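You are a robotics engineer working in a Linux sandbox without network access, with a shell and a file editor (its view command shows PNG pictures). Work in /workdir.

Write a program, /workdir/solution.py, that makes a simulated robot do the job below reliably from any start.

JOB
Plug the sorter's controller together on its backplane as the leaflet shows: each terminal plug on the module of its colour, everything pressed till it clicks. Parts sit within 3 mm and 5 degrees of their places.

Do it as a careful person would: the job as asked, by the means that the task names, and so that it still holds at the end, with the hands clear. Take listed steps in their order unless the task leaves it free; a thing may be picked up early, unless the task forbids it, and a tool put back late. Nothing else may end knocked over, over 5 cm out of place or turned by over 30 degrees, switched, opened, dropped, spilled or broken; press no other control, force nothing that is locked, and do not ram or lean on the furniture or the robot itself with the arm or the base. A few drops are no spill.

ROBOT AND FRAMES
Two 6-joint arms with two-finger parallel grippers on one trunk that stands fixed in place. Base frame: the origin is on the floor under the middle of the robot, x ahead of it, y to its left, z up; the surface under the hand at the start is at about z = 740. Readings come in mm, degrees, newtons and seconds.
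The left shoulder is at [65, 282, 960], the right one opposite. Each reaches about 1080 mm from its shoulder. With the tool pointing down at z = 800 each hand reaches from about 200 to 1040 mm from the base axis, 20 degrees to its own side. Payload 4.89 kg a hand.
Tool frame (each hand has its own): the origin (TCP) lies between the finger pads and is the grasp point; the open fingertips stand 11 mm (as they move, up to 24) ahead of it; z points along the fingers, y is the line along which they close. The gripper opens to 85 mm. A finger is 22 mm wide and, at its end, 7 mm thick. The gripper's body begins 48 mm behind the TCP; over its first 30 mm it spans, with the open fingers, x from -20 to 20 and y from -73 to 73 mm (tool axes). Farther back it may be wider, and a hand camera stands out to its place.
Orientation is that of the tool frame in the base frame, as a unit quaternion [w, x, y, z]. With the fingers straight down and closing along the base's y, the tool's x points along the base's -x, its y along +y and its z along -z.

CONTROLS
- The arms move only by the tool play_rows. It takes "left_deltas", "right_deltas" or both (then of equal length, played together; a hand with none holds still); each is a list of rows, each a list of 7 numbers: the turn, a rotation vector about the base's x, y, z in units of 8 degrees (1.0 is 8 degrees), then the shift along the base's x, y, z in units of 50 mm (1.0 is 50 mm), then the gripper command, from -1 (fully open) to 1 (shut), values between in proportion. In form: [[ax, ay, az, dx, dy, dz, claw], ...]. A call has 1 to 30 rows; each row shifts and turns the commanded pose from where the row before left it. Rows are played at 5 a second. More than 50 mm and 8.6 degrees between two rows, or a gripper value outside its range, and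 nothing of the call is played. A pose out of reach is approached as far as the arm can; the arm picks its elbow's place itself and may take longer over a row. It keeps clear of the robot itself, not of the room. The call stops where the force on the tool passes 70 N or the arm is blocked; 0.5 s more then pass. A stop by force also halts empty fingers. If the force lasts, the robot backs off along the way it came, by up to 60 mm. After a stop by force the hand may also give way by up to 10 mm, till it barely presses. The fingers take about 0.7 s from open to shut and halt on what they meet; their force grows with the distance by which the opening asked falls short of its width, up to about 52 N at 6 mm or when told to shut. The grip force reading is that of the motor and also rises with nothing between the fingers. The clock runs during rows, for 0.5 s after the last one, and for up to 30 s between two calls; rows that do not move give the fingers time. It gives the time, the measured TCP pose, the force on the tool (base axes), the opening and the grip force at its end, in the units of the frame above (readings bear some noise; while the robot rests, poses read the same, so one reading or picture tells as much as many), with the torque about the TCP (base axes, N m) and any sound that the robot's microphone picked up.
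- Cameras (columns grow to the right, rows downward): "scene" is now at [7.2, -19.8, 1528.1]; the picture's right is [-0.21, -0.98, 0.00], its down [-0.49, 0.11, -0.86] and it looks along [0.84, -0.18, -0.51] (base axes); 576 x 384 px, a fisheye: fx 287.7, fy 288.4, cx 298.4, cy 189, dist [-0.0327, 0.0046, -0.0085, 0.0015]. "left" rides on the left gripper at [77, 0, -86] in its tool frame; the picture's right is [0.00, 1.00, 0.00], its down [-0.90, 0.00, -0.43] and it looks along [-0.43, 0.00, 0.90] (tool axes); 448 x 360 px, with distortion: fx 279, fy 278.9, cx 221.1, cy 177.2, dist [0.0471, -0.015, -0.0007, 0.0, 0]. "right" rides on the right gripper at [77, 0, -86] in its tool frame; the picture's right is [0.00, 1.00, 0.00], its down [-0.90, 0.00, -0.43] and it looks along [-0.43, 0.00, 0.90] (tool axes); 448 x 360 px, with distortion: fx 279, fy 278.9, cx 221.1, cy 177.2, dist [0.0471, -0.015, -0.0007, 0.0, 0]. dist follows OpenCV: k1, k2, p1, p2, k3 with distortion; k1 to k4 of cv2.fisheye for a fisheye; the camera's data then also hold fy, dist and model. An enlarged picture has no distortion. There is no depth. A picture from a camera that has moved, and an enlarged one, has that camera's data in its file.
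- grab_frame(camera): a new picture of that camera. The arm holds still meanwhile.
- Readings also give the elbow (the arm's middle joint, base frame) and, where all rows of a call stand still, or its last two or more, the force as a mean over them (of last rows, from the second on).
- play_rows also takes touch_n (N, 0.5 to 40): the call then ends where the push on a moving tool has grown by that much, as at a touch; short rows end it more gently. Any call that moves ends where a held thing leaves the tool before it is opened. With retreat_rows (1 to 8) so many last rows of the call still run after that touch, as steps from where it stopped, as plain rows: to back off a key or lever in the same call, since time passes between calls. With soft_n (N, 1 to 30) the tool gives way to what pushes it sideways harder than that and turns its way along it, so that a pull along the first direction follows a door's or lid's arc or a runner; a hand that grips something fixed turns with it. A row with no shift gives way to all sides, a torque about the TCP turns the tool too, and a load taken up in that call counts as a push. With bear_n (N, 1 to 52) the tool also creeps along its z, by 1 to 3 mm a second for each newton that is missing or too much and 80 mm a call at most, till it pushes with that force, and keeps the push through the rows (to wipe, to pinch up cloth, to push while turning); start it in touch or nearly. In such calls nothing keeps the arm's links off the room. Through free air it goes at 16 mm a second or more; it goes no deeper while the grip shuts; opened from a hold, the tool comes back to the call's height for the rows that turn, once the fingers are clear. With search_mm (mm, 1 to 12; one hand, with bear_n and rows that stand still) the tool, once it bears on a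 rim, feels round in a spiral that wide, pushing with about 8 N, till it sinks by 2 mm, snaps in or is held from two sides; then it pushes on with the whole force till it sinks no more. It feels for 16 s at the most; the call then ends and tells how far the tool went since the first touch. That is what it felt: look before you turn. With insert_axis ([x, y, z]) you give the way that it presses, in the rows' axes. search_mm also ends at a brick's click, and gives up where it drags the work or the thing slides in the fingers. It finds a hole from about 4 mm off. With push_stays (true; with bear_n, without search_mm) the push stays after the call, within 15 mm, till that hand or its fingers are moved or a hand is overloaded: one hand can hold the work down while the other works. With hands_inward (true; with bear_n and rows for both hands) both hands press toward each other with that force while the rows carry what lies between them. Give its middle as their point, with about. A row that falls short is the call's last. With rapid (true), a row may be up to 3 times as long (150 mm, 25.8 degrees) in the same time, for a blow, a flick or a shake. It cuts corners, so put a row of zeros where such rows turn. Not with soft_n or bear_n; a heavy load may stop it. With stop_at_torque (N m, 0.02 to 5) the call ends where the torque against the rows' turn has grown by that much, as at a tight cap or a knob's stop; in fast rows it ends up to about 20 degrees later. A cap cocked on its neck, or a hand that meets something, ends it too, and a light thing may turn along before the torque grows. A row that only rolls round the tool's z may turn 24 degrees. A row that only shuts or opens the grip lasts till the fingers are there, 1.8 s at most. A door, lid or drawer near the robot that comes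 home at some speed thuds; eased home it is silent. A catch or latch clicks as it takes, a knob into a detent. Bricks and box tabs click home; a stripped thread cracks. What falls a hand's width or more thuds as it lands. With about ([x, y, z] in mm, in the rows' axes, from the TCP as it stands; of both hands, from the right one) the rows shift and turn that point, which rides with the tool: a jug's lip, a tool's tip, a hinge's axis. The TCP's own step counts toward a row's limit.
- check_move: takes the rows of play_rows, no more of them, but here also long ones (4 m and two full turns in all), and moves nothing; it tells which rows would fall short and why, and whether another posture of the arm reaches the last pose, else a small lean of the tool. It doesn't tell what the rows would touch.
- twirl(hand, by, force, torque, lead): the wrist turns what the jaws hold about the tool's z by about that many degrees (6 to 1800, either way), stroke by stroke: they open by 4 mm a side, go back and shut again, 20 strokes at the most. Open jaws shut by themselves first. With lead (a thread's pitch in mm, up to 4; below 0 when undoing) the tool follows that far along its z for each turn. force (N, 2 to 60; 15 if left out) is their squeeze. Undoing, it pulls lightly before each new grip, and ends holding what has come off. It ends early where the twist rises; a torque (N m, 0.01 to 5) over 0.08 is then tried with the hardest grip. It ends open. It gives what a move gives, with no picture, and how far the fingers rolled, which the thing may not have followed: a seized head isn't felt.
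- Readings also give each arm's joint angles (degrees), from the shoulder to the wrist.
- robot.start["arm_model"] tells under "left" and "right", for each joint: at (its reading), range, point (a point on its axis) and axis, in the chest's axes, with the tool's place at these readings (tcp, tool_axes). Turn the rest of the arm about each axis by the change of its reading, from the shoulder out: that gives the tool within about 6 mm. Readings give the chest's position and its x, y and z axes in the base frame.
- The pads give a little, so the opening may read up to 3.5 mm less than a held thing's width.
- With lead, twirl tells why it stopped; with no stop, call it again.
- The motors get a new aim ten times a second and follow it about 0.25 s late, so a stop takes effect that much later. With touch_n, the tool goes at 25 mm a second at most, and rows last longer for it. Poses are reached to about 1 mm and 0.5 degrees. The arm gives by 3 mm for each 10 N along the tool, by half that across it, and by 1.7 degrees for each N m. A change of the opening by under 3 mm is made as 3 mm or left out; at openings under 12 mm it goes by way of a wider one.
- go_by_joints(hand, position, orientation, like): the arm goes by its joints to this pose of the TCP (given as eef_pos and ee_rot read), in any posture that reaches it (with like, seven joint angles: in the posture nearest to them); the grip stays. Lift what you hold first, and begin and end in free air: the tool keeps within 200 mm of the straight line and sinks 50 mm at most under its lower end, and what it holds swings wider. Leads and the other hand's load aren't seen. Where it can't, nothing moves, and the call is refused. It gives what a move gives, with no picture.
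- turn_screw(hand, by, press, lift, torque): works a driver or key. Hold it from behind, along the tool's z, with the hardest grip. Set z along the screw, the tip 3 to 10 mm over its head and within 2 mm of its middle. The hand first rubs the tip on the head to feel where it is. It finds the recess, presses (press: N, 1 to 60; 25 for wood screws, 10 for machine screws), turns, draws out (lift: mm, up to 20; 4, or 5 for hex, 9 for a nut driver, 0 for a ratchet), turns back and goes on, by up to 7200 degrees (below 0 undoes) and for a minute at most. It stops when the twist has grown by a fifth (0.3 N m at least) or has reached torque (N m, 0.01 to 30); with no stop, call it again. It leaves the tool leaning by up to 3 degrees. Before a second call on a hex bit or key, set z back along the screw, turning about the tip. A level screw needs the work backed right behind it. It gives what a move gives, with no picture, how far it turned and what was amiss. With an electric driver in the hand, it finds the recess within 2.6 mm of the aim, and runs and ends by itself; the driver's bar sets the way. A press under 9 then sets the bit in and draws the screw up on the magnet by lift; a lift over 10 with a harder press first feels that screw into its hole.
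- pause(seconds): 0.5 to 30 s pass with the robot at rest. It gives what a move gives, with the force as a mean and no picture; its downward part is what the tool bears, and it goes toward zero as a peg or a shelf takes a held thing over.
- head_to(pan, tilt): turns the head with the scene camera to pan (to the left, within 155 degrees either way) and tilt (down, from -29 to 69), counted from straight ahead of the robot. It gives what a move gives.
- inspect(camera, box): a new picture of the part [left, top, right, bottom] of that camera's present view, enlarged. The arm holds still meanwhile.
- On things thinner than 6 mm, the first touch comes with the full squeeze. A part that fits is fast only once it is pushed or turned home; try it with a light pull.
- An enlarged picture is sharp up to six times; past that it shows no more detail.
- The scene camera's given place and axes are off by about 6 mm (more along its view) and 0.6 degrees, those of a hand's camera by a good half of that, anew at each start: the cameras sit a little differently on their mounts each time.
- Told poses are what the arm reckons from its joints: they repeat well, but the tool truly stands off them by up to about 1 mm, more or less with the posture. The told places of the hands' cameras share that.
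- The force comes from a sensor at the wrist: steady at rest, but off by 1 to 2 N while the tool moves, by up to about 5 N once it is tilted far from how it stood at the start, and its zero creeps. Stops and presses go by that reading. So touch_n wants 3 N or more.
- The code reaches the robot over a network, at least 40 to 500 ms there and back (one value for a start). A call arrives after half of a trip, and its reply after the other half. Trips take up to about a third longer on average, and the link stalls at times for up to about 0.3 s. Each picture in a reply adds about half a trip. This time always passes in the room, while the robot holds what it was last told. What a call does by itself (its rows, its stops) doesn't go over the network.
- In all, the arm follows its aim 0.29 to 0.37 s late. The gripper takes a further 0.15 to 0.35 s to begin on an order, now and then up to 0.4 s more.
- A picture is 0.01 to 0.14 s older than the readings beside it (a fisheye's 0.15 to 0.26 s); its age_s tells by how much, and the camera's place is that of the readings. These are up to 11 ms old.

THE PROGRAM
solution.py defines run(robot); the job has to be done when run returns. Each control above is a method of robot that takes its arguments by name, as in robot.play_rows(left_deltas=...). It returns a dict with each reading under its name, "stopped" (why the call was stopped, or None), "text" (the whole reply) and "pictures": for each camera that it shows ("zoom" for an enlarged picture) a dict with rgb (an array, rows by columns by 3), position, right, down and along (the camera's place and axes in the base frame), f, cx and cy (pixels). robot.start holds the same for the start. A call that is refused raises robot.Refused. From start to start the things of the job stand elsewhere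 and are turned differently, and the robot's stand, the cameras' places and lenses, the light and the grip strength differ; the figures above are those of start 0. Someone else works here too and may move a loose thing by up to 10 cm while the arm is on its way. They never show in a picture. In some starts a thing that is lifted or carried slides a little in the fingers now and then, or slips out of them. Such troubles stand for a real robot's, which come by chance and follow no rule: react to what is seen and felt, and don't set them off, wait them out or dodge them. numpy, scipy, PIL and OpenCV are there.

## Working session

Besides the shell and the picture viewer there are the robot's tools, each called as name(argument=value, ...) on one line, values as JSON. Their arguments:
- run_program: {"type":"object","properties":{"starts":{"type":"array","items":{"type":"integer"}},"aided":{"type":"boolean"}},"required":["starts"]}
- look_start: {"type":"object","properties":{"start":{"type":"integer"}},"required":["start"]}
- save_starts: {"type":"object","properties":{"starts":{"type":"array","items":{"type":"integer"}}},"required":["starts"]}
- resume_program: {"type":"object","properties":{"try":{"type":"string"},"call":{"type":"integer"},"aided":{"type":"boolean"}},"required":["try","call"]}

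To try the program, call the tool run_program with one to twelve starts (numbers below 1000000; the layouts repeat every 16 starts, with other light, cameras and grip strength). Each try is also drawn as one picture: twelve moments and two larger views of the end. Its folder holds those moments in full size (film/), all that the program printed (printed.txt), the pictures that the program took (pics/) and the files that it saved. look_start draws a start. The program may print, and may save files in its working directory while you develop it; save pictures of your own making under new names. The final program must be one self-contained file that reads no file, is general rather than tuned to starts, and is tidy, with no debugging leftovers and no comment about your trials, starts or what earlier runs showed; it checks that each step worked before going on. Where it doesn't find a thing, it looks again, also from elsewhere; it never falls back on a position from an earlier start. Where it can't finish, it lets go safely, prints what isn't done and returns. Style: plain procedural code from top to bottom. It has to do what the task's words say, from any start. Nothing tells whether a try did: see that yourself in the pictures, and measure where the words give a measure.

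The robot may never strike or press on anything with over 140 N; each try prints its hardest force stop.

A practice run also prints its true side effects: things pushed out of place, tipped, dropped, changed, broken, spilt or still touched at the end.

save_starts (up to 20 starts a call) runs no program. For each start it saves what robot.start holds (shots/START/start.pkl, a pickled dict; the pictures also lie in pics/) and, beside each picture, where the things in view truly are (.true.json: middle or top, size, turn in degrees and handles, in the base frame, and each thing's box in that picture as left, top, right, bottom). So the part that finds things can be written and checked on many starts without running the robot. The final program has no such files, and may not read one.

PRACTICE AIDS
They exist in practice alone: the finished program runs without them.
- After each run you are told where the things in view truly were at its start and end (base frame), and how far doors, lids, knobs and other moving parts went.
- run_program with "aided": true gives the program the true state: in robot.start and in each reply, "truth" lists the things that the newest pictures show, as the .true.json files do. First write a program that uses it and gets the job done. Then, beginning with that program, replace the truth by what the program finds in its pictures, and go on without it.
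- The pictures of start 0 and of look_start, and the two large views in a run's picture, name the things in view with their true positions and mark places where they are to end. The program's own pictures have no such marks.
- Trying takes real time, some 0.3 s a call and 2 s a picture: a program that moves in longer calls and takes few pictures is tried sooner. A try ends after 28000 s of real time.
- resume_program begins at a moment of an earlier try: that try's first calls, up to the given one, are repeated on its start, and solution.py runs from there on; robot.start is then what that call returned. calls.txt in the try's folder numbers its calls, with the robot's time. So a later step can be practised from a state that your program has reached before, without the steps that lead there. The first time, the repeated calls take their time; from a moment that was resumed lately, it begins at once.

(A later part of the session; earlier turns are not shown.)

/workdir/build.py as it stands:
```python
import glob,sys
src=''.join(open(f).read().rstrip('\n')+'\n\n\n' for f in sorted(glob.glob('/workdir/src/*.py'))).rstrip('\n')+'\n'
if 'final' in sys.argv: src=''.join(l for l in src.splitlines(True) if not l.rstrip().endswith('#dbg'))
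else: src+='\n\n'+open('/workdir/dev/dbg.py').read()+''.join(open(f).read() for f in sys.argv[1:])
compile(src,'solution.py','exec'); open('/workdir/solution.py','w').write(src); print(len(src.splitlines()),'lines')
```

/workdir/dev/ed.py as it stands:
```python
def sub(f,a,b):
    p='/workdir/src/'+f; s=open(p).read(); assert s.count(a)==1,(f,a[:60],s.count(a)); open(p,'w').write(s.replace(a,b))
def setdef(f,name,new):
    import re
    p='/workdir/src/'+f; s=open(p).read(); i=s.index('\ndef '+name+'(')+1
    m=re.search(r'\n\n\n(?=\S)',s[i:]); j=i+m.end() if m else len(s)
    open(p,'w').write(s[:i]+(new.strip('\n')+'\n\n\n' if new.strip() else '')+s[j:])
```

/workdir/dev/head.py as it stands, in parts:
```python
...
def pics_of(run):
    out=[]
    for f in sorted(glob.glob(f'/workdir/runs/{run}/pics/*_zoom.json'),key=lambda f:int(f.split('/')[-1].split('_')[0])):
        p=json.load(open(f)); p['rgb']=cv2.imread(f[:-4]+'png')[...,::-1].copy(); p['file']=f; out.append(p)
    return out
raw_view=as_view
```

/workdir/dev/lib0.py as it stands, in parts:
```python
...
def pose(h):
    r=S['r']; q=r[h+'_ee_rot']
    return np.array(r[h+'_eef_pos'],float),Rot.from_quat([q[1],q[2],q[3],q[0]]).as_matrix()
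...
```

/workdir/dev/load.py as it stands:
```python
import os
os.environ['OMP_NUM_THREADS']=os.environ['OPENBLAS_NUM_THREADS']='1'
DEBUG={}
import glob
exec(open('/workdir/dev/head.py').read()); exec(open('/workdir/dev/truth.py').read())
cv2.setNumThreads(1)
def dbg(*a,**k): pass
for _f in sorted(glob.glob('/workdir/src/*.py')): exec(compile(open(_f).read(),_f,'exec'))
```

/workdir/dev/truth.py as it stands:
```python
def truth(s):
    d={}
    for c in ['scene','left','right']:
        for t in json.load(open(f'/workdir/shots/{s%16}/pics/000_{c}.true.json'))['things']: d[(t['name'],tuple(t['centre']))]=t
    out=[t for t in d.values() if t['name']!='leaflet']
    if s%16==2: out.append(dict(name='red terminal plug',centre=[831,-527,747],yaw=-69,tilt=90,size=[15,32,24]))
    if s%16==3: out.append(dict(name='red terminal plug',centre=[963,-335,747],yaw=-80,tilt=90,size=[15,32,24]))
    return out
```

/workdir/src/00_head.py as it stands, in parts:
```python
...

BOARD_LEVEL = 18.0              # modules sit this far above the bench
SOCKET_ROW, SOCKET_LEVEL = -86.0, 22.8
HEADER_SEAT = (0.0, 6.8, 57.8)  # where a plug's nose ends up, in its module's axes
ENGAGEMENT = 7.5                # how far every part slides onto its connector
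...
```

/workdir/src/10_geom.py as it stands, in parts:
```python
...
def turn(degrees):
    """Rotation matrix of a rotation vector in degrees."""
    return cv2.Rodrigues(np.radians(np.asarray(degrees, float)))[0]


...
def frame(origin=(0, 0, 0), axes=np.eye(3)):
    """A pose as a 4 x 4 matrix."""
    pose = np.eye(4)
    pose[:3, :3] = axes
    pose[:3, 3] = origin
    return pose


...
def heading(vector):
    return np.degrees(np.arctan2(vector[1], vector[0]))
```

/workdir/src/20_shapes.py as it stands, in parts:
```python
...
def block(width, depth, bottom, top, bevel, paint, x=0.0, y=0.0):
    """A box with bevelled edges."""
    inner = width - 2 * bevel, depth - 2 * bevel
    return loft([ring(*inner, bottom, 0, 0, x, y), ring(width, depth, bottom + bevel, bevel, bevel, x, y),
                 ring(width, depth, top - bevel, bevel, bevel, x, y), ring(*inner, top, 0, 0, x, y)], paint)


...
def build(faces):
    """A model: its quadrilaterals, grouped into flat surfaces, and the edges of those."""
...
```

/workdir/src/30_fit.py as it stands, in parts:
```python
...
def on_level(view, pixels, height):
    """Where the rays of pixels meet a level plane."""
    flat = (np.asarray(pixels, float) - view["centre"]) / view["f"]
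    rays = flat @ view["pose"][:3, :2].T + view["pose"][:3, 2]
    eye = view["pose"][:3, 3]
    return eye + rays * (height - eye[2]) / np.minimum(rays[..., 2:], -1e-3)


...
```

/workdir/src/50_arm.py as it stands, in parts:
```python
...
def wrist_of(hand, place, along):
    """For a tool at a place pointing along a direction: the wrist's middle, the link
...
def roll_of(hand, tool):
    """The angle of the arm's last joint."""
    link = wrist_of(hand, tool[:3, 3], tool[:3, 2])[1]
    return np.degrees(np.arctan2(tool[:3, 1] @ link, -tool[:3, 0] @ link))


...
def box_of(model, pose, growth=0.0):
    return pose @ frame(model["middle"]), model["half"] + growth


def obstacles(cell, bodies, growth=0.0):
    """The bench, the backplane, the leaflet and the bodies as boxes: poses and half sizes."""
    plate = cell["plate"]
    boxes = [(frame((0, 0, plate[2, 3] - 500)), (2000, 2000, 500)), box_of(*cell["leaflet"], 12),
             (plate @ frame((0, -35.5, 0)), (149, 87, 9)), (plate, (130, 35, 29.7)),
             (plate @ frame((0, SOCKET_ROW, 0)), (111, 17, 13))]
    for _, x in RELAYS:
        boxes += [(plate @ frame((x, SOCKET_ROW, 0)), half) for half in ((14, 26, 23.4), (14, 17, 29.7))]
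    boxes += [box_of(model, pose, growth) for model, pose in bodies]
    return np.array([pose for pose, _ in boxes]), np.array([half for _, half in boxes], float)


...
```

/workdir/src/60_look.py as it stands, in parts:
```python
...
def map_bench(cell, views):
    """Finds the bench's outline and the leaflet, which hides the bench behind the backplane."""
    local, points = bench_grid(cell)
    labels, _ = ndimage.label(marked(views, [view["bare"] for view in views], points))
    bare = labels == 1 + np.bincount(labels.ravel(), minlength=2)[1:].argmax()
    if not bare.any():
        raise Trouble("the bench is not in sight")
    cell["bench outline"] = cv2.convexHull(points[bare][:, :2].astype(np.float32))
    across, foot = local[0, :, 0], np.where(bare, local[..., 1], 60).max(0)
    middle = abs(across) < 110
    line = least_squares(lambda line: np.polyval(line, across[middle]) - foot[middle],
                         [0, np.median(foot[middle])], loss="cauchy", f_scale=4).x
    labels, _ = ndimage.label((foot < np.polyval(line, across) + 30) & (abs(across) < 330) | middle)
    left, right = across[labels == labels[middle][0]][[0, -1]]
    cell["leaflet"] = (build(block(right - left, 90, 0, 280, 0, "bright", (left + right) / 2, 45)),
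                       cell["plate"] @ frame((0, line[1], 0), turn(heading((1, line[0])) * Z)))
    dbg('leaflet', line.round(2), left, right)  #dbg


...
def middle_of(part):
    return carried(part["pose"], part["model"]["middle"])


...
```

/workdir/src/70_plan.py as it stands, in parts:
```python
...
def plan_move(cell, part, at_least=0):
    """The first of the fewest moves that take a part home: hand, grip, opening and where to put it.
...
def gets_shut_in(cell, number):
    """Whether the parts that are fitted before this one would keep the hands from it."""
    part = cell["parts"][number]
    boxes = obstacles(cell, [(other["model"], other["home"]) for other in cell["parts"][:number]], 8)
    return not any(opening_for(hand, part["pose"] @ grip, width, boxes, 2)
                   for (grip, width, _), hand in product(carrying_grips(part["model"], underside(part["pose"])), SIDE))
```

View /workdir/start0/pics/000_scene.png

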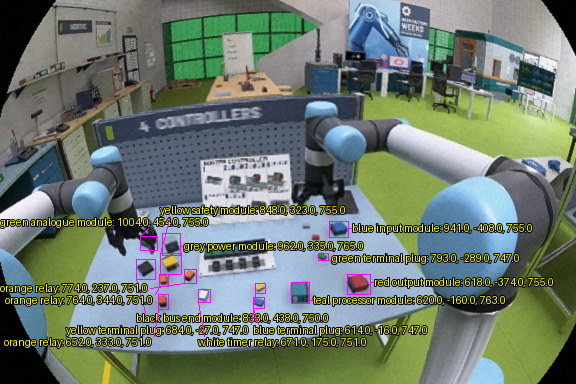

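```bash
cd /workdir; ls runs/010_start14/pics | head -60; cat runs/010_start14/dbg.txt | tail -12 | cut -c1-220; python3 - <<'E'
import cv2,glob,numpy as np
fs=sorted(glob.glob('runs/010_start14/pics/*_zoom.png'))
ims=[cv2.imread(f) for f in fs]
print([i.shape for i in ims][:20])
a=ims[0]; b=ims[-1]
c=cv2.imread(sorted(glob.glob('runs/010_start1/pics/*_zoom.png'))[-1])
H=max(a.shape[0],b.shape[0],c.shape[0])
W=np.hstack([np.pad(i,((0,H-i.shape[0]),(0,0),(0,0))) for i in (a,b,c)])
cv2.imwrite('/tmp/v.png',W)
E
```

```text
000_left.json
000_left.png
000_right.json
000_right.png
000_scene.json
000_scene.png
005_zoom.json
005_zoom.png
007_zoom.json
007_zoom.png
009_zoom.json
009_zoom.png
012_zoom.json
012_zoom.png
014_zoom.json
014_zoom.png
016_zoom.json
016_zoom.png
019_zoom.json
019_zoom.png
021_zoom.json
021_zoom.png
023_zoom.json
023_zoom.png
026_zoom.json
026_zoom.png
028_zoom.json
028_zoom.png
031_zoom.json
031_zoom.png
033_zoom.json
033_zoom.png
038_zoom.json
038_zoom.png
040_zoom.json
040_zoom.png
042_zoom.json
042_zoom.png
045_zoom.json
045_zoom.png
048_zoom.json
048_zoom.png
050_zoom.json
050_zoom.png
053_zoom.json
053_zoom.png
060_zoom.json
060_zoom.png
068_zoom.json
068_zoom.png
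070_zoom.json
070_zoom.png
073_zoom.json
073_zoom.png
079_zoom.json
079_zoom.png
087_zoom.json
087_zoom.png
089_zoom.json
089_zoom.png
  view 17 examine 0.86 (0.85, 0.87) [(2056, 0.85, 0), (2057, 0.85, 0), (2283, 0.79, 180), (3397, 0.21, 176)]
TROUBLE red module no hand gets a grip on it t 220.6
  view 18 examine 0.86 (0.85, 0.87) [(2043, 0.85, 0), (2043, 0.86, 0), (2269, 0.79, 180), (3356, 0.21, 176)]
TROUBLE red module no hand gets a grip on it t 227.3
  view 19 examine 0.86 (0.85, 0.87) [(2045, 0.85, 0), (2047, 0.84, 0), (2272, 0.79, 180), (3387, 0.21, 176)]
TROUBLE red module no hand gets a grip on it t 234.0
  view 20 examine 0.86 (0.85, 0.87) [(2014, 0.85, 0), (2017, 0.85, 0), (2241, 0.79, 180), (3346, 0.2, 176)]
TROUBLE red module no hand gets a grip on it t 240.7
  view 21 examine 0.86 (0.85, 0.87) [(2052, 0.85, 0), (2054, 0.85, 0), (2274, 0.79, 180), (3380, 0.22, 176)]
TROUBLE red module no hand gets a grip on it t 247.3
  view 22 examine 0.86 (0.85, 0.87) [(2027, 0.85, 0), (2031, 0.85, 0), (2254, 0.79, 180), (3366, 0.21, 176)]
TROUBLE red module no hand gets a grip on it t 254.0
[(576, 576, 3), (576, 576, 3), (576, 576, 3), (576, 576, 3), (576, 576, 3), (576, 576, 3), (576, 576, 3), (576, 576, 3), (576, 576, 3), (358, 448, 3), (358, 448, 3), (358, 448, 3), (358, 448, 3), (358, 448, 3), (358, 448, 3), (358, 448, 3), (358, 448, 3), (358, 448, 3), (358, 448, 3), (358, 448, 3)]
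```

View /tmp/v.png

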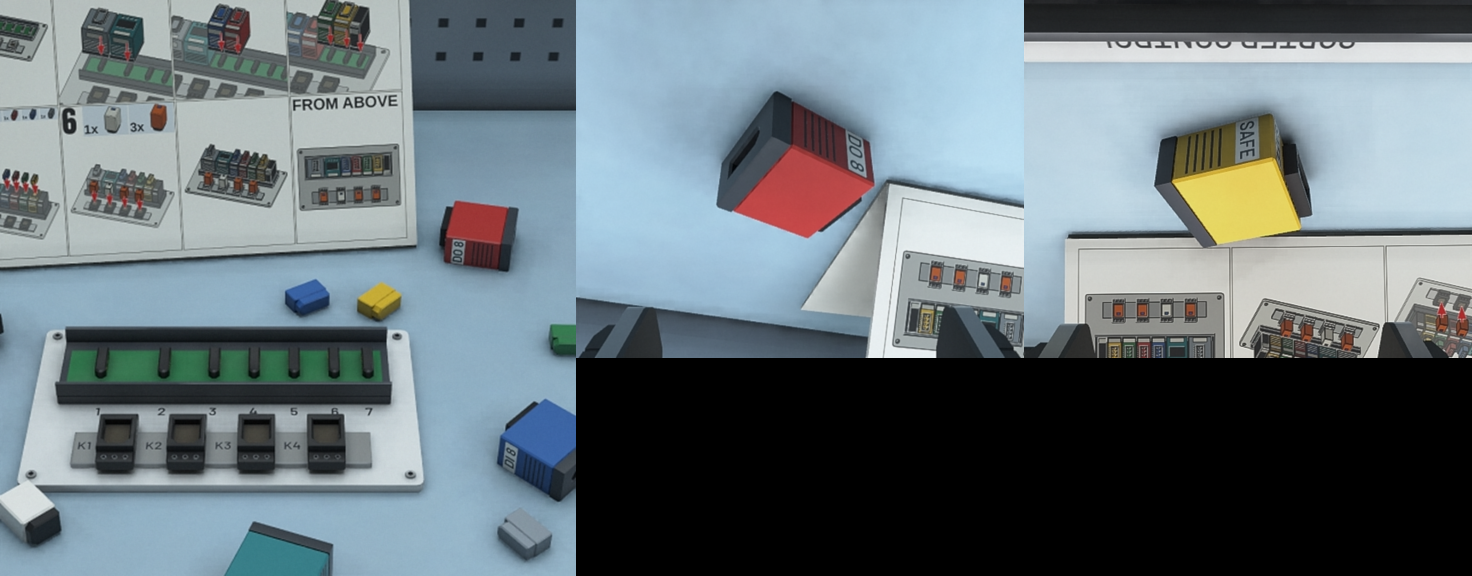

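```bash
cd /workdir; cat dev/head.py; python3 - <<'E'
exec(open('/workdir/dev/load.py').read())
for s in (32,1,18,3,5,14):
    cell=pickle.load(open(f'runs/010_start{s}/cell.pkl','rb'))
    o=cell['bench outline'][:,0]; print(s,o.min(0),o.max(0), cell['leaflet'][1][:3,3].round(), round(heading(cell['leaflet'][1][:3,0]),1), cell['leaflet'][0]['middle'],cell['leaflet'][0]['half'])
    for t in json.load(open(f'shots/{s%16}/pics/000_scene.true.json'))['things']:
        if t['name']=='leaflet': print('   ',t)
v=pics_of('010_start14')[0]; print(type(v))
E
python3 - <<'E'
exec(open('/workdir/dev/load.py').read())
P=np.array([t['centre'] for s in range(16) for t in truth(s)])
print(P.min(0),P.max(0))
r=np.hypot(P[:,0]-60,abs(P[:,1])-420); print(np.sort(r)[-25:].round())
E
```

```text
import cv2
import numpy as np
from numpy.lib.stride_tricks import sliding_window_view
from numpy.linalg import inv, norm
from scipy import ndimage
from scipy.optimize import least_squares
from scipy.spatial.transform import Rotation
import pickle,time,sys,glob,json
np.set_printoptions(suppress=True,linewidth=160)
def as_view(pic,mount=np.eye(4)):
    A=np.array([pic['right'],pic['down'],pic['along']]).T
    A=Rotation.from_matrix(A).as_matrix()
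    return dict(told=frame(pic['position'],A),pose=frame(pic['position'],A)@mount,f=pic['f'],centre=np.array([pic['cx'],pic['cy']]),image=pic['rgb'].astype(np.float32),fingers=[])
def overlay(view,bodies,s=2,col=(255,0,255),gamma=.7):
    im=cv2.resize((255*(np.clip(view['image'],0,255)/255)**gamma).astype('u1'),None,fx=s,fy=s,interpolation=cv2.INTER_CUBIC)
    flat=flatten(view,list(bodies)+view['fingers'])
    for m,p in bodies:
        _,px,_=visible_edges(view,flat,m,p,2.5)
        for q in ((px+.5)*s-.5).round().astype(int): im[q[1],q[0]]=col
    return im
def sheet(ims,path,cols=3):
    h=max(i.shape[0] for i in ims); w=max(i.shape[1] for i in ims)
    W=np.zeros((h*((len(ims)+cols-1)//cols),w*cols,3),'u1')
    for k,i in enumerate(ims): W[h*(k//cols):h*(k//cols)+i.shape[0],w*(k%cols):w*(k%cols)+i.shape[1]]=i
    cv2.imwrite(path,W[...,::-1])
def pics_of(run):
    out=[]
    for f in sorted(glob.glob(f'/workdir/runs/{run}/pics/*_zoom.json'),key=lambda f:int(f.split('/')[-1].split('_')[0])):
        p=json.load(open(f)); p['rgb']=cv2.imread(f[:-4]+'png')[...,::-1].copy(); p['file']=f; out.append(p)
    return out
raw_view=as_view
32 [ 456.1866 -640.2909] [1222.7496   740.15735] [1082.   50.  740.] -94.2 [ 70.  45. 140.] [215.  45. 140.]
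1 [ 456.14172 -690.6541 ] [1221.8389   689.72095] [1070.   -1.  740.] -88.5 [-100.   45.  140.] [215.  45. 140.]
18 [ 456.53717 -739.5859 ] [1222.3424  640.7259] [1077.  -49.  741.] -89.9 [ 37.5  45.  140. ] [217.5  45.  140. ]
3 [ 456.17166 -594.9943 ] [1222.6425   789.86096] [1078.  100.  740.] -96.5 [ 10.  45. 140.] [215.  45. 140.]
5 [ 455.7881 -590.5457] [1222.5854   790.07855] [1070.  100.  740.] -85.8 [ 87.5  45.  140. ] [212.5  45.  140. ]
14 [ 456.9806  -640.10986] [1222.0297   744.91565] [1048.   50.  740.] -85.0 [-47.5  45.  140. ] [217.5  45.  140. ]
<class 'dict'>
[ 589. -587.  747.] [1089.  630.  769.]
[ 961.  963.  972.  978.  978.  979.  985.  986.  986.  987.  988.  989.  990.  997. 1001. 1006. 1008. 1009. 1014. 1016. 1017. 1035. 1042. 1045. 1052.]
```

```bash
cd /workdir; python3 - <<'E'
exec(open('/workdir/dev/ed.py').read())
sub('60_look.py','''    cell["leaflet"] = (build(block(right - left, 90, 0, 280, 0, "bright", (left + right) / 2, 45)),
                       cell["plate"] @ frame((0, line[1], 0), turn(heading((1, line[0])) * Z)))
''','''    cell["leaflet"] = (build(block(right - left, 80, 0, 320, 0, "bright", (left + right) / 2, 40)), cell["plate"]
                       @ frame((0, line[1] + 8, 0), turn(heading((1, line[0])) * Z) @ turn(-LEAFLET_LEAN * X)))
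''')
sub('00_head.py','''

BOARD_LEVEL''','''
LEAFLET_LEAN = 28.0             # the leaflet's stand leans back at least this much

BOARD_LEVEL''')
sub('50_arm.py','''box_of(*cell["leaflet"], 12),''','''box_of(*cell["leaflet"], 3),''')
exec(open('/workdir/dev/load.py').read())
v=raw_view(pics_of('010_start14')[0]); print(on_level(v,(500,110),740), on_level(v,(416,245),740), on_level(v,(0,268),740))
v=raw_view(pics_of('010_start14')[-1]); print(on_level(v,(890-576,183),740), on_level(v,(802-576,308),740),on_level(v,(1020-576,203),740), on_level(v,(2,298),740))
v=raw_view(pics_of('010_start1')[-1]); print(on_level(v,(1066-1024,236),740), on_level(v,(1470-1024,232),740))
E
cat > dev/t5.py <<'E'
exec(open('/workdir/dev/load.py').read())
def old_cell(run):
    cell=pickle.load(open(f'runs/{run}/cell.pkl','rb')); cell['keep clear']=[]
    m,p=cell['leaflet']
    if p[2,2]>.99:
        cell['leaflet']=(build(block(2*m['half'][0],80,0,320,0,'bright',m['middle'][0],40)), p@frame((0,8,0),turn(-LEAFLET_LEAN*X)))
    return cell
def desc(m,pose):
    h,g,w,pl=m; t=pose@g
    sk=np.degrees(np.arccos(min(1,abs(g[:3,1]).max())))
    return f"{h[0]} lean {np.degrees(np.arccos(-t[2,2])):.0f} cam{'^' if t[2,0]>0 else 'v'} roll {roll_of(h,t):.0f} st {wrist_of(h,t[:3,3],t[:3,2])[3]:.0f} w{w:.0f}"+(f' SKEW{sk:.0f}' if sk>1 else '')+('' if pl is None else f' -> {pl[:2,3].round()}')
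if __name__=='__main__':
  for run in sys.argv[1:]:
    cell=old_cell(run); print('START',run)
    for n,p in enumerate(cell['parts']):
        if not p['seated'] and gets_shut_in(cell,n):
            t0=time.time(); m=plan_move(cell,p,1); print(' fetch',p['name'],middle_of(p)[:2].round(),desc(m,p['pose']) if m else 'NO PLAN',round(time.time()-t0,1))
            if m: p['pose']=m[3]
    for p in cell['parts']:
        if p['seated']: continue
        out=[]; t0=time.time(); c=middle_of(p)[:2].round()
        for i in range(5):
            m=plan_move(cell,p)
            if m is None: out.append('NO PLAN'); break
            out.append(desc(m,p['pose']))
            if m[3] is None: out.append('home '+desc(m,p['home'])+f' x{m[1][0,0]:.0f}'); break
            p['pose']=m[3]
        p['pose']=p['home']; p['seated']=True
        if len(out)>3 or 'NO PLAN' in out: print(p['name'],c,' | '.join(out),round(time.time()-t0,1))
E
python3 dev/t5.py 010_start{32,1,18,3,5,14}
```

```text
[1300.41064849 -217.82070013  740.        ] [1065.05452817 -114.96837793  740.        ] [1030.95188614  255.18005794  740.        ]
[1077.3532399 -115.5340062  740.       ] [1256.53955507 -101.32614353  740.        ] [1066.06791431  -33.50105826  740.        ] [1306.12067352 -291.56627703  740.        ]
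[1092.5936046  -118.28406621  740.        ] [1087.05043884  151.77132667  740.        ]
START 010_start32
grey module [962. 335.] l lean 15 cam^ roll -107 st 767 w85 -> [639. 459.] | l lean 45 cam^ roll -7 st 703 w78 -> [667. 475.] | l lean 0 camv roll -12 st 501 w78 | home l lean 0 camv roll -99 st 771 w78 x1 0.2
orange relay [773. 238.] l lean 0 cam^ roll -63 st 625 w62 -> [699. 261.] | l lean 31 camv roll -160 st 710 w48 -> [717. 250.] | l lean 0 camv roll 87 st 569 w48 | home l lean 0 camv roll -102 st 696 w48 x1 0.7
START 010_start1
 fetch yellow module [1016.    4.] r lean 38 camv roll -1 st 800 w85 -> [583.  47.] 0.1
blue module [ 871. -348.] r lean 0 cam^ roll -129 st 705 w85 -> [ 825. -403.] | r lean 31 camv roll 126 st 756 w78 -> [ 841. -400.] | r lean 20 camv roll -74 st 631 w78 | home r lean 20 camv roll -75 st 793 w78 x1 0.5
red plug [1083. -279.] r lean 52 cam^ roll 138 st 801 w44 -> [ 835. -290.] | r lean 38 camv roll -137 st 764 w52 -> [ 816. -300.] | r lean 20 camv roll 64 st 628 w52 | home r lean 20 camv roll -78 st 791 w52 x1 0.5
orange relay [957. 317.] l lean 0 camv roll -113 st 794 w62 -> [831. 231.] | l lean 45 cam^ roll -42 st 776 w48 -> [842. 250.] | l lean 0 camv roll -63 st 692 w48 | home l lean 0 camv roll -115 st 792 w48 x1 0.5
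START 010_start18
grey module [832. 159.] l lean 0 camv roll -90 st 705 w85 -> [801. 172.] | l lean 45 cam^ roll -45 st 756 w78 -> [817. 200.] | l lean 10 cam^ roll -63 st 693 w78 | home l lean 10 cam^ roll -103 st 789 w78 x1 0.2
blue module [ 916. -381.] r lean 0 camv roll 12 st 747 w85 -> [ 626. -228.] | r lean 45 cam^ roll -31 st 681 w78 -> [ 642. -200.] | r lean 10 camv roll -55 st 479 w78 | home r lean 10 camv roll -76 st 792 w78 x1 0.2
green module [1060.  312.] l lean 45 cam^ roll 159 st 774 w78 -> [801. 172.] | l lean 45 cam^ roll -45 st 753 w78 -> [717. 200.] | r lean 0 camv roll -25 st 797 w78 | home r lean 0 camv roll -78 st 786 w78 x1 0.2
yellow plug [ 727. -404.] r lean 0 cam^ roll -77 st 556 w44 -> [ 707. -394.] | r lean 45 cam^ roll 11 st 739 w52 -> [ 717. -400.] | r lean 0 camv roll 20 st 547 w52 | home r lean 0 camv roll -80 st 787 w52 x1 0.4
orange relay [859. 309.] l lean 0 camv roll -61 st 697 w62 -> [842. 322.] | l lean 45 cam^ roll 74 st 728 w48 -> [817. 275.] | l lean 0 camv roll 89 st 662 w48 | home l lean 0 camv roll -109 st 737 w48 x1 0.3
orange relay [936. 142.] l lean 15 cam^ roll -158 st 748 w62 -> [831. 182.] | l lean 45 cam^ roll -46 st 777 w48 -> [742. 200.] | r lean 10 camv roll -27 st 772 w48 | home r lean 10 camv roll -81 st 680 w48 x1 0.4
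START 010_start3
 fetch white relay [994.  18.] l lean 45 cam^ roll -153 st 770 w48 -> [667.  -4.] 0.3
green module [969. 283.] l lean 15 cam^ roll -137 st 758 w85 -> [751. 347.] | l lean 45 cam^ roll -33 st 715 w78 -> [767. 375.] | l lean 10 cam^ roll -50 st 623 w78 | home l lean 10 cam^ roll -103 st 790 w78 x1 0.2
yellow module [893. 587.] l lean 0 camv roll 91 st 740 w85 -> [776. 397.] | l lean 45 cam^ roll -30 st 750 w78 -> [592. 400.] | r lean 20 camv roll -43 st 801 w78 | home r lean 20 camv roll -75 st 795 w78 x1 0.2
blue plug [755. -83.] r lean 0 cam^ roll -62 st 663 w44 -> [ 706. -119.] | r lean 45 cam^ roll 26 st 755 w52 -> [ 717. -125.] | l lean 10 cam^ roll -29 st 783 w52 | home l lean 10 cam^ roll -99 st 780 w52 x1 0.3
green plug [ 820. -151.] r lean 0 cam^ roll -53 st 697 w44 -> [ 811. -140.] | r lean 45 cam^ roll 49 st 758 w52 -> [ 817. -150.] | r lean 30 camv roll 77 st 680 w52 | home r lean 30 camv roll -75 st 799 w52 x1 0.2
yellow plug [1011. -148.] r lean 25 cam^ roll 164 st 781 w44 -> [ 836. -140.] | r lean 38 camv roll -127 st 770 w52 -> [ 842. -150.] | r lean 30 camv roll 77 st 702 w52 | home r lean 30 camv roll -77 st 788 w52 x1 0.5
orange relay [872. 288.] l lean 0 camv roll 86 st 713 w62 -> [832. 331.] | l lean 38 camv roll 140 st 765 w48 -> [842. 350.] | l lean 0 camv roll -55 st 677 w48 | home l lean 0 camv roll -109 st 740 w48 x1 0.7
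START 010_start5
 fetch black module [993. 241.] l lean 15 camv roll 4 st 779 w78 -> [592.  71.] 0.1
 fetch grey plug [1011.  158.] l lean 25 camv roll 11 st 778 w44 -> [736. 315.] 0.1
teal module [ 931. -223.] r lean 0 camv roll -33 st 784 w79 -> [ 827. -225.] | r lean 38 cam^ roll 46 st 762 w78 -> [ 566. -125.] | l lean 0 camv roll 23 st 636 w78 | home l lean 0 camv roll -99 st 771 w78 x1 0.2
blue plug [1013. -316.] r lean 15 cam^ roll 159 st 788 w44 -> [ 847. -211.] | r lean 45 cam^ roll -105 st 678 w52 -> [ 791. -125.] | l lean 10 cam^ roll -147 st 763 w52 | home l lean 10 cam^ roll -99 st 780 w52 x1 0.2
green plug [ 703. -113.] r lean 0 camv roll -83 st 601 w44 -> [ 681. -119.] | r lean 45 cam^ roll 26 st 730 w52 -> [ 691. -125.] | r lean 30 camv roll 48 st 523 w52 | home r lean 30 camv roll -75 st 799 w52 x1 0.4
yellow plug [709. -16.] r lean 0 camv roll -63 st 654 w44 -> [654. -25.] | r lean 31 camv roll -164 st 746 w52 -> [667. -25.] | l lean 20 cam^ roll 3 st 739 w52 | home l lean 20 cam^ roll -103 st 795 w52 x1 0.5
orange relay [728. 228.] l lean 0 camv roll -34 st 584 w62 -> [656. 219.] | l lean 45 cam^ roll 32 st 701 w48 -> [667. 200.] | l lean 0 camv roll 52 st 535 w48 | home l lean 0 camv roll -105 st 717 w48 x1 0.5
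START 010_start14
 fetch red module [1075. -170.] r lean 45 cam^ roll -163 st 799 w85 -> [ 601. -278.] 0.1
grey module [941. 274.] l lean 0 camv roll -31 st 784 w85 -> [701. 453.] | l lean 45 cam^ roll 49 st 667 w78 -> [717. 425.] | l lean 0 camv roll 72 st 549 w78 | home l lean 0 camv roll -99 st 771 w78 x1 0.2
blue module [ 803. -195.] r lean 0 cam^ roll -129 st 667 w85 -> [ 858. -228.] | r lean 45 cam^ roll -106 st 679 w78 -> [592.  25.] | l lean 10 cam^ roll -143 st 513 w78 | home l lean 10 cam^ roll -102 st 786 w78 x1 0.2
green module [645. 280.] l lean 0 camv roll 11 st 489 w78 -> [560. 250.] | l lean 38 cam^ roll -2 st 621 w78 -> [592. 250.] | r lean 20 camv roll 45 st 698 w78 | home r lean 20 camv roll -76 st 788 w78 x1 0.3
yellow module [911. 505.] l lean 0 camv roll -48 st 746 w85 -> [689. 441.] | l lean 45 cam^ roll 25 st 732 w78 -> [642. 375.] | r lean 20 camv roll -14 st 796 w78 | home r lean 20 camv roll -78 st 777 w78 x1 0.2
```

```bash
cd /workdir; python3 build.py
```

```text
1509 lines
```

run_program(starts=[32,1,14,5])

```text
start 32: the program ran to its end; ended at 1761 s after 748 calls; force stops 0; side effects: none; picture: runs/011_start32/film.png
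truly, at the start (base frame, mm): grey power module middle [962.0, 335.0, 765.0], turned 24.0 degrees; teal processor module middle [620.0, -160.0, 763.0], turned 81.0 degrees; blue input module middle [941.0, -408.0, 755.0], turned -85.0 degrees; red output module middle [618.0, -374.0, 755.0], turned -88.0 degrees; green analogue module middle [1004.0, 454.0, 755.0], turned -121.0 degrees; yellow safety module middle [848.0, 323.0, 755.0], turned -151.0 degrees; black bus end module middle [833.0, 438.0, 750.0], turned -56.0 degrees; grey terminal plug middle [1003.0, -273.0, 747.0], turned -12.0 degrees; blue terminal plug middle [614.0, -16.0, 747.0], turned 150.0 degrees; red terminal plug middle [913.0, -295.0, 747.0], turned -17.0 degrees; green terminal plug middle [793.0, -289.0, 747.0], turned -57.0 degrees; yellow terminal plug middle [684.0, -27.0, 747.0], turned 28.0 degrees; orange relay middle [774.0, 237.0, 751.0], turned 150.0 degrees; white timer relay middle [671.0, 175.0, 751.0], turned -20.0 degrees; orange relay middle [764.0, 344.0, 751.0], turned 11.0 degrees; orange relay middle [652.0, 333.0, 751.0], turned -169.0 degrees
truly, at the end (base frame, mm): grey power module middle [892.0, 148.0, 790.0], turned -90.0 degrees; teal processor module middle [892.0, 98.0, 787.0], turned -90.0 degrees; blue input module middle [892.0, 58.0, 791.0], turned -90.0 degrees; red output module middle [892.0, 27.0, 791.0], turned -90.0 degrees; green analogue module middle [892.0, -5.0, 791.0], turned -90.0 degrees; yellow safety module middle [892.0, -36.0, 791.0], turned -90.0 degrees; black bus end module middle [892.0, -63.0, 787.0], turned -90.0 degrees; green terminal plug middle [899.0, -4.0, 828.0], turned -90.0 degrees; yellow terminal plug middle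 [899.0, -36.0, 828.0], turned -90.0 degrees; orange relay middle [806.0, 128.0, 784.0], turned -90.0 degrees; white timer relay middle [806.0, 76.0, 784.0], turned -90.0 degrees; orange relay middle [806.0, 24.0, 784.0], turned -90.0 degrees; orange relay middle [806.0, -28.0, 784.0], turned -90.0 degrees
All parts are fitted and have clicked home.
grey module stopped in row 5 (left hand): the held thing left the tool; the commanded pose is now the  t 160.5
red module stopped in row 11 (right hand): the held thing left the tool; the commanded pose is now th t 466.1
yellow plug stopped in row 22 (left hand): the held thing left the tool; the commanded pose is now the t 1180.3
orange relay stopped in row 16 (left hand): the held thing left the tool; the commanded pose is now the t 1641.4
orange relay no hand gets a grip on it t 1651.9

start 1: the program ran to its end; ended at 1545 s after 638 calls; force stops 0; side effects: none; picture: runs/011_start1/film.png
truly, at the start (base frame, mm): grey power module middle [688.0, 198.0, 765.0], turned 28.0 degrees; teal processor module middle [652.0, -340.0, 763.0], turned 158.0 degrees; blue input module middle [872.0, -348.0, 755.0], turned 35.0 degrees; red output module middle [703.0, -126.0, 755.0], turned 56.0 degrees; green analogue module middle [842.0, 315.0, 755.0], turned 133.0 degrees; yellow safety module middle [1016.0, 5.0, 755.0], turned 108.0 degrees; black bus end module middle [694.0, 337.0, 750.0], turned -154.0 degrees; grey terminal plug middle [687.0, -265.0, 747.0], turned 54.0 degrees; blue terminal plug middle [954.0, -187.0, 747.0], turned 63.0 degrees; red terminal plug middle [1085.0, -277.0, 747.0], turned 136.0 degrees; green terminal plug middle [727.0, -448.0, 747.0], turned -22.0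 degrees; yellow terminal plug middle [868.0, -210.0, 747.0], turned 63.0 degrees; orange relay middle [958.0, 317.0, 751.0], turned -154.0 degrees; white timer relay middle [651.0, -22.0, 751.0], turned -139.0 degrees; orange relay middle [833.0, 194.0, 751.0], turned -126.0 degrees; orange relay middle [728.0, 21.0, 751.0], turned 16.0 degrees
truly, at the end (base frame, mm): grey power module middle [892.0, 98.0, 790.0], turned -90.0 degrees; teal processor module middle [892.0, 48.0, 787.0], turned -90.0 degrees; blue input module middle [892.0, 9.0, 791.0], turned -90.0 degrees; red output module middle [892.0, -23.0, 791.0], turned -90.0 degrees; green analogue module middle [892.0, -55.0, 791.0], turned -90.0 degrees; yellow safety module middle [892.0, -86.0, 791.0], turned -90.0 degrees; black bus end module middle [892.0, -113.0, 787.0], turned -90.0 degrees; blue terminal plug middle [899.0, 10.0, 828.0], turned -90.0 degrees; red terminal plug middle [899.0, -23.0, 828.0], turned -90.0 degrees; green terminal plug middle [899.0, -54.0, 828.0], turned -90.0 degrees; yellow terminal plug middle [899.0, -86.0, 828.0], turned -90.0 degrees; orange relay middle [806.0, -78.0, 784.0], turned -90.0 degrees; white timer relay middle [806.0, 26.0, 784.0], turned -90.0 degrees; orange relay middle [806.0, 78.0, 784.0], turned -90.0 degrees; orange relay middle [806.0, -26.0, 784.0], turned -90.0 degrees
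All parts are fitted and have clicked home.
blue module it is no longer where it was t 281.9

start 14: the program ran to its end; ended at 1598 s after 665 calls; force stops 0; side effects: none; picture: runs/011_start14/film.png
truly, at the start (base frame, mm): grey power module middle [942.0, 273.0, 765.0], turned -60.0 degrees; teal processor module middle [662.0, 7.0, 763.0], turned 159.0 degrees; blue input module middle [803.0, -195.0, 755.0], turned 46.0 degrees; red output module middle [1075.0, -170.0, 755.0], turned 77.0 degrees; green analogue module middle [645.0, 281.0, 755.0], turned -12.0 degrees; yellow safety module middle [912.0, 505.0, 755.0], turned -27.0 degrees; black bus end module middle [732.0, 284.0, 769.0], turned 141.0 degrees; grey terminal plug middle [722.0, -167.0, 747.0], turned 128.0 degrees; blue terminal plug middle [993.0, -17.0, 747.0], turned -148.0 degrees; red terminal plug middle [860.0, -373.0, 747.0], turned 102.0 degrees; green terminal plug middle [937.0, -233.0, 747.0], turned 179.0 degrees; yellow terminal plug middle [987.0, -78.0, 747.0], turned -133.0 degrees; orange relay middle [873.0, 405.0, 751.0], turned 27.0 degrees; white timer relay middle [738.0, 185.0, 751.0], turned -137.0 degrees; orange relay middle [815.0, 526.0, 751.0], turned 118.0 degrees; orange relay middle [823.0, 257.0, 751.0], turned 82.0 degrees
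truly, at the end (base frame, mm): grey power module middle [892.0, 148.0, 790.0], turned -90.0 degrees; teal processor module middle [892.0, 98.0, 787.0], turned -90.0 degrees; blue input module middle [892.0, 58.0, 791.0], turned -90.0 degrees; red output module middle [892.0, 27.0, 791.0], turned -90.0 degrees; green analogue module middle [892.0, -5.0, 791.0], turned -90.0 degrees; yellow safety module middle [892.0, -36.0, 791.0], turned -90.0 degrees; black bus end module middle [892.0, -63.0, 787.0], turned -90.0 degrees; blue terminal plug middle [899.0, 58.0, 828.0], turned -90.0 degrees; green terminal plug middle [899.0, -4.0, 828.0], turned -90.0 degrees; yellow terminal plug middle [899.0, -36.0, 828.0], turned -90.0 degrees; orange relay middle [806.0, -28.0, 784.0], turned -90.0 degrees; white timer relay middle [806.0, 76.0, 784.0], turned -90.0 degrees; orange relay middle [806.0, 24.0, 784.0], turned -90.0 degrees; orange relay middle [806.0, 128.0, 784.0], turned -90.0 degrees
All parts are fitted and have clicked home.

start 5: the program ran to its end; ended at 1752 s after 762 calls; force stops 0; side effects: none; picture: runs/011_start5/film.png
truly, at the start (base frame, mm): grey power module middle [852.0, 427.0, 765.0], turned 89.0 degrees; teal processor module middle [931.0, -222.0, 763.0], turned -53.0 degrees; blue input module middle [874.0, -103.0, 755.0], turned -67.0 degrees; red output module middle [732.0, -323.0, 755.0], turned 37.0 degrees; green analogue module middle [755.0, 581.0, 755.0], turned 143.0 degrees; yellow safety module middle [633.0, 228.0, 755.0], turned -16.0 degrees; black bus end module middle [993.0, 241.0, 750.0], turned 170.0 degrees; grey terminal plug middle [1012.0, 158.0, 747.0], turned -108.0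 degrees; blue terminal plug middle [1015.0, -315.0, 747.0], turned -71.0 degrees; red terminal plug middle [686.0, -208.0, 747.0], turned 24.0 degrees; green terminal plug middle [704.0, -115.0, 747.0], turned -171.0 degrees; yellow terminal plug middle [710.0, -17.0, 747.0], turned 175.0 degrees; orange relay middle [725.0, 60.0, 751.0], turned -129.0 degrees; white timer relay middle [674.0, 381.0, 751.0], turned 101.0 degrees; orange relay middle [846.0, 332.0, 751.0], turned 0.0 degrees; orange relay middle [729.0, 227.0, 751.0], turned 120.0 degrees
truly, at the end (base frame, mm): grey power module middle [892.0, 198.0, 790.0], turned -90.0 degrees; teal processor module middle [892.0, 148.0, 787.0], turned -90.0 degrees; blue input module middle [892.0, 108.0, 791.0], turned -90.0 degrees; red output module middle [892.0, 77.0, 791.0], turned -90.0 degrees; green analogue module middle [892.0, 45.0, 791.0], turned -90.0 degrees; yellow safety module middle [892.0, 14.0, 791.0], turned -90.0 degrees; black bus end module middle [892.0, -13.0, 787.0], turned -90.0 degrees; grey terminal plug middle [899.0, 198.0, 828.0], turned -90.0 degrees; yellow terminal plug middle [899.0, 14.0, 828.0], turned -90.0 degrees; orange relay middle [806.0, 178.0, 784.0], turned -90.0 degrees; white timer relay middle [806.0, 126.0, 784.0], turned -90.0 degrees; orange relay middle [806.0, 22.0, 784.0], turned -90.0 degrees; orange relay middle [806.0, 74.0, 784.0], turned -90.0 degrees
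All parts are fitted and have clicked home.
teal module stopped in row 6 (left hand): the held thing left the tool; the commanded pose is now the  t 287.1
black module it is no longer where it was t 720.2
orange relay stopped in row 19 (left hand): the held thing left the tool; the commanded pose is now the t 1356.9
orange relay it has shifted in the fingers t 1626.2
```

View /workdir/runs/011_start32/film.png

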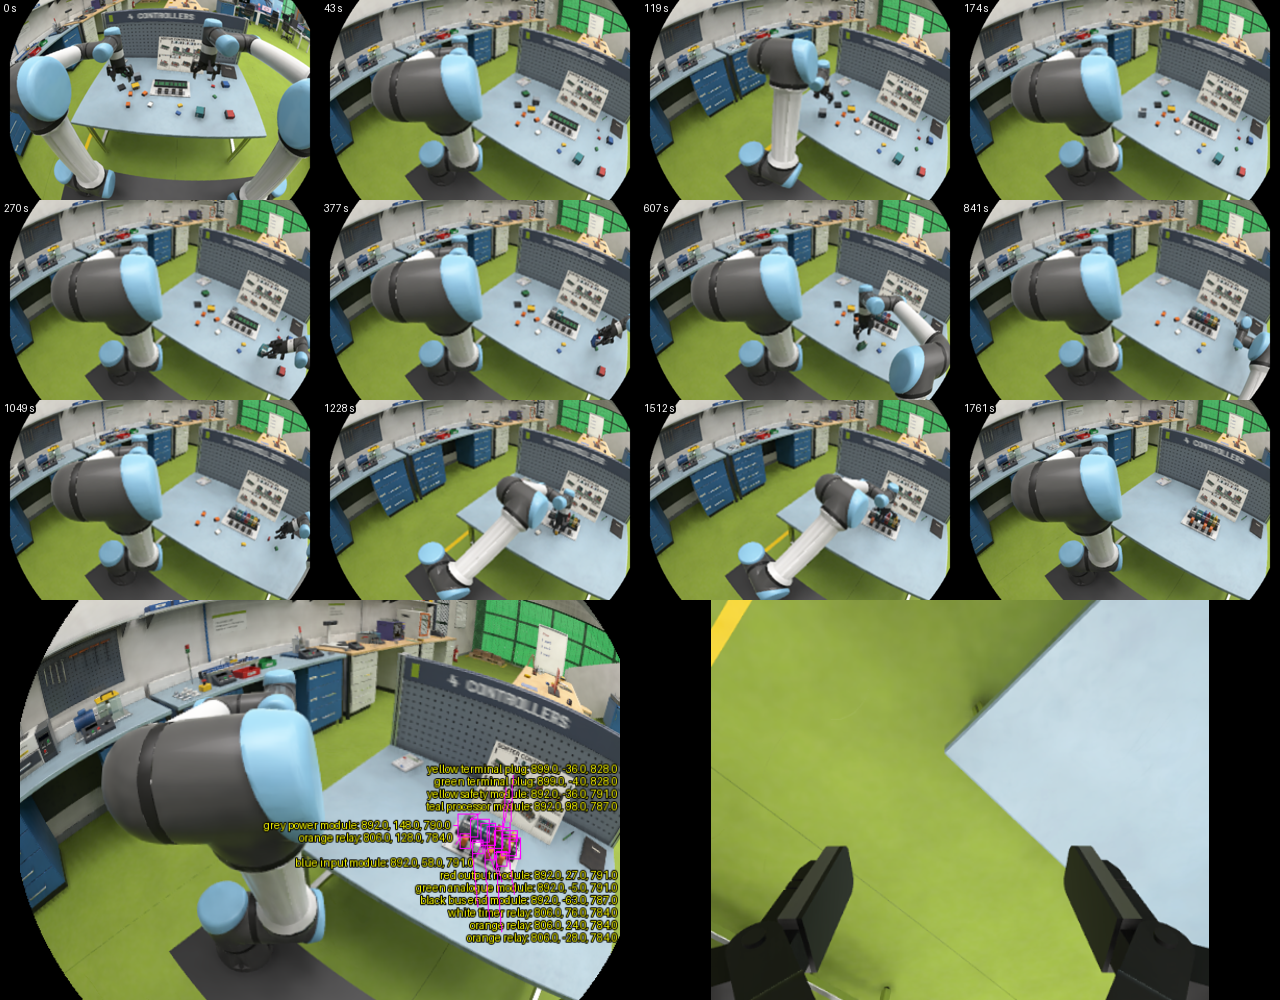

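```bash
cd /workdir; grep -v -E "track|plate view" runs/011_start32/dbg.txt | sed -n 20,110p | cut -c1-200
```

```text
found orange relay (array([763., 344., 751.]), array([-1., -0., -0.])) [(0.87, 1.0), (0.87, 0.86)]
found orange relay (array([652., 333., 751.]), array([-1.,  0.,  0.])) [(0.87, 0.86)]
  view 0 examine 0.8 (0.84, 0.76) [(3120, 0.84, 0), (3126, 0.79, 0), (3127, 0.82, 180), (3474, 0.37, 90)]
 move grey module left lean 15 [962. 335. 765.] [639. 459. 765.] t 89.5
  view 1 take
  gripped 64.7 64.75
  view 2 hold 0.59 [-0.4   0.02  0.33] [ 0.04 -0.03  0.09]
   stopped: stopped in row 7 (left hand): the force on the tool changed by as much as was asked; the commanded pose now li t 111.2
  put [ 0.1 -0.2 -0.3] [0.5, 0.7, -1.6]
  view 3 examine 0.74 (0.73, 0.76) [(3232, 0.73, 0), (3233, 0.73, 0), (3242, 0.73, 180), (3716, 0.45, 90)]
 move grey module left lean 45 [667. 475. 765.] [667. 475. 740.] t 119.4
  view 4 take
  gripped 58.1 58.4
  view 5 hold 0.66 [-0.12 -0.13  0.08] [ 0.05 -0.1  -0.03]
   stopped: stopped in row 6 (left hand): the force on the tool changed by as much as was asked; the commanded pose now li t 142.3
  put [0.6 0.4 0.4] [0.2, 1.3, 0.8]
  view 6 examine 0.81 (0.83, 0.79) [(3830, 0.83, 0), (3831, 0.83, 0), (4462, 0.52, 179), (4462, 0.52, 179)]
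 move grey module left lean 0 [667. 475. 772.] None t 149.2
  view 7 take
  gripped 58.1 58.4
   stopped: stopped in row 5 (left hand): the held thing left the tool; the commanded pose is now the measured one t 160.5
TROUBLE grey module stopped in row 5 (left hand): the held thing left the tool; the commanded pose is now the  t 160.5
  view 8 examine 0.57 (0.52, 0.61) [(4820, 0.52, 0), (5000, 0.51, 0), (5001, 0.51, 0), (5399, 0.38, 180)]
  view 9 examine 0.81 (0.84, 0.79) [(3830, 0.83, 0), (3830, 0.84, 0), (4441, 0.55, 180), (4442, 0.56, 180)]
 move grey module left lean 0 [662. 472. 772.] None t 210.7
  view 10 take
  gripped 58.1 58.4
  view 11 hold 0.71 [ 0.26 -0.03  0.33] [-0.05 -0.07 -0.09]
  plate 0.73 [-0.13 -0.15 -0.15]
  above [-0.1 -0.1 15.7] [ 0.   0.7 -1.4]
   stopped: stopped in row 11 (left hand): the force on the tool changed by as much as was asked; the commanded pose now l t 230.5
  touch [0.3 0.4 7.3] [-0.1  0.1 -0.4] [0.4, 0.9, -1.1] False
  press 12 [ 0.  -0.1 -0.1] [-2.3  0.4  9. ] [-0.06, 0.01, 0.04] False
  press 22 [-0.6  0.  -1.7] [-1.1  0.1 15.7] [-0.22, 0.12, 0.03] False
  press 32 [-0.6 -0.1 -3.3] [-3.7  0.2 24.1] [-0.14, 0.21, -0.01] False
   sound: heard snap t 238.2
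  press 42 [-0.5  0.  -7.3] [-1.8  1.7 31.8] [-0.38, 0.56, 0.01] True
 [-45.1, -13.0, 0.0, 115.0, 102.2, 89.9, -0.3]
right_elbow: [-3.0, -347.0, 1373.8]
left joints allow a turn about the tool's z of: [270.0, -70.0]
chest position: [-0.6, -0.1, 960.1]
chest axes: [[1.0, 0.0, 0.0009], [0.0, 1.0, 0.0001], [-0.0009, -0.0001, 1.0]]
head pan, tilt: [40.0, 38.0]
heard: snap ['stopped', 'text', 't', 'chest position', 'chest axes', 'head pan, tilt', 'heard', 'pictures']
  end [ 0.3  0.2 -0.1] [5.6, -0.1, 2.8]
  view 12 examine 0.9 (0.92, 0.87) [(840, 0.92, 0), (842, 0.92, 0), (971, 0.91, 180), (1818, 0.46, 120)]
 move teal module right lean 45 [ 620. -159.  763.] [ 617. -150.  740.] t 247.9
  view 13 take
  gripped 58.1 58.4
  view 14 hold 0.57 [-1.89 -0.14 -1.51] [-0.   -1.13 -0.01]
   stopped: stopped in row 7 (right hand): the force on the tool changed by as much as was asked; the commanded pose now l t 278.3
  put [-0.   0.4 -0.6] [1.7, 0.4, 3.4]
  view 15 examine 0.82 (0.76, 0.88) [(1765, 0.76, 0), (1766, 0.76, 0), (2849, 0.45, 180), (2864, 0.52, 180)]
 move teal module left lean 0 [ 617. -151.  769.] None t 286.5
  view 16 take
  gripped 58.1 58.4
  view 17 hold 0.69 [ 0.4  -0.03  0.19] [0.05 0.3  0.05]
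  plate 0.76 [ 0.22 -0.39 -0.39]
  above [ 0.1 -0.4 15.1] [-0.5  0.6 -0.6]
   stopped: stopped in row 12 (left hand): the force on the tool changed by as much as was asked; the commanded pose now l t 314.4
  touch [ 0.1 -0.1  6. ] [-0.3 -0.1 -0. ] [0.4, 0.5, 1.4] False
  press 12 [ 0.1  0.  -0.3] [-0.3  0.3  8.1] [-0.08, 0.07, 0.01] False
  press 22 [-0.3 -0.1 -1.8] [-2.   0.6 14.6] [-0.03, 0.17, 0.01] False
   sound: heard snap t 320.1
  press 32 [-0.2  0.1 -6.2] [ 0.1  0.6 16. ] [0.28, 0.09, -0.06] True
nt angles: [-45.0, -12.5, 0.0, 114.6, 101.7, 89.9, 0.1]
right_elbow: [0.0, -350.0, 1375.1]
left joints allow a turn about the tool's z of: [270.0, -70.0]
chest position: [-0.7, 0.0, 960.1]
chest axes: [[1.0, 0.0, 0.0006], [0.0, 1.0, 0.0], [-0.0006, 0.0, 1.0]]
head pan, tilt: [40.0, 38.0]
heard: snap ['stopped', 'text', 't', 'chest position', 'chest axes', 'head pan, tilt', 'heard', 'pictures']
  end [ 0.2 -0.1 -0.2] [0.7, 1.3, -0.5]
  view 18 examine 0.88 (0.85, 0.9) [(941, 0.85, 0), (945, 0.83, 0), (1207, 0.68, 180), (1863, 0.61, 180)]
 move blue module right lean 0 [ 941. -408.  755.] [ 841. -368.  755.] t 334.8
  view 19 take
  gripped 64.7 64.75
  view 20 hold 0.8 [-0.03  0.15 -0.22] [0.12 0.02 0.19]
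   stopped: stopped in row 7 (right hand): the force on the tool changed by as much as was asked; the commanded pose now l t 352.4
  put [ 0.4 -0.3  0.3] [0.1, 0.3, 0.2]
  view 21 examine 0.85 (0.81, 0.89) [(1079, 0.81, 0), (1081, 0.8, 0), (1341, 0.7, 180), (2062, 0.47, 180)]
 move blue module right lean 45 [ 842. -400.  755.] [ 717. -200.  740.] t 357.8
  view 22 take
  gripped 58.1 58.4
  view 23 hold 0.62 [ 0.02 -0.04 -0.34] [ 0.04 -0.17 -0.01]
   stopped: stopped in row 6 (right hand): the force on the tool changed by as much as was asked; the commanded pose now l t 386.8
  put [ 0.1 -0.5  0.5] [0.6, 0.4, 2.9]
  view 24 examine 0.8 (0.81, 0.8) [(1768, 0.81, 0), (1770, 0.81, 0), (2502, 0.55, 180), (2504, 0.55, 180)]
 move blue module left lean 10 [ 717. -200.  773.] None t 395.6
  view 25 take
  gripped 58.1 58.4
```

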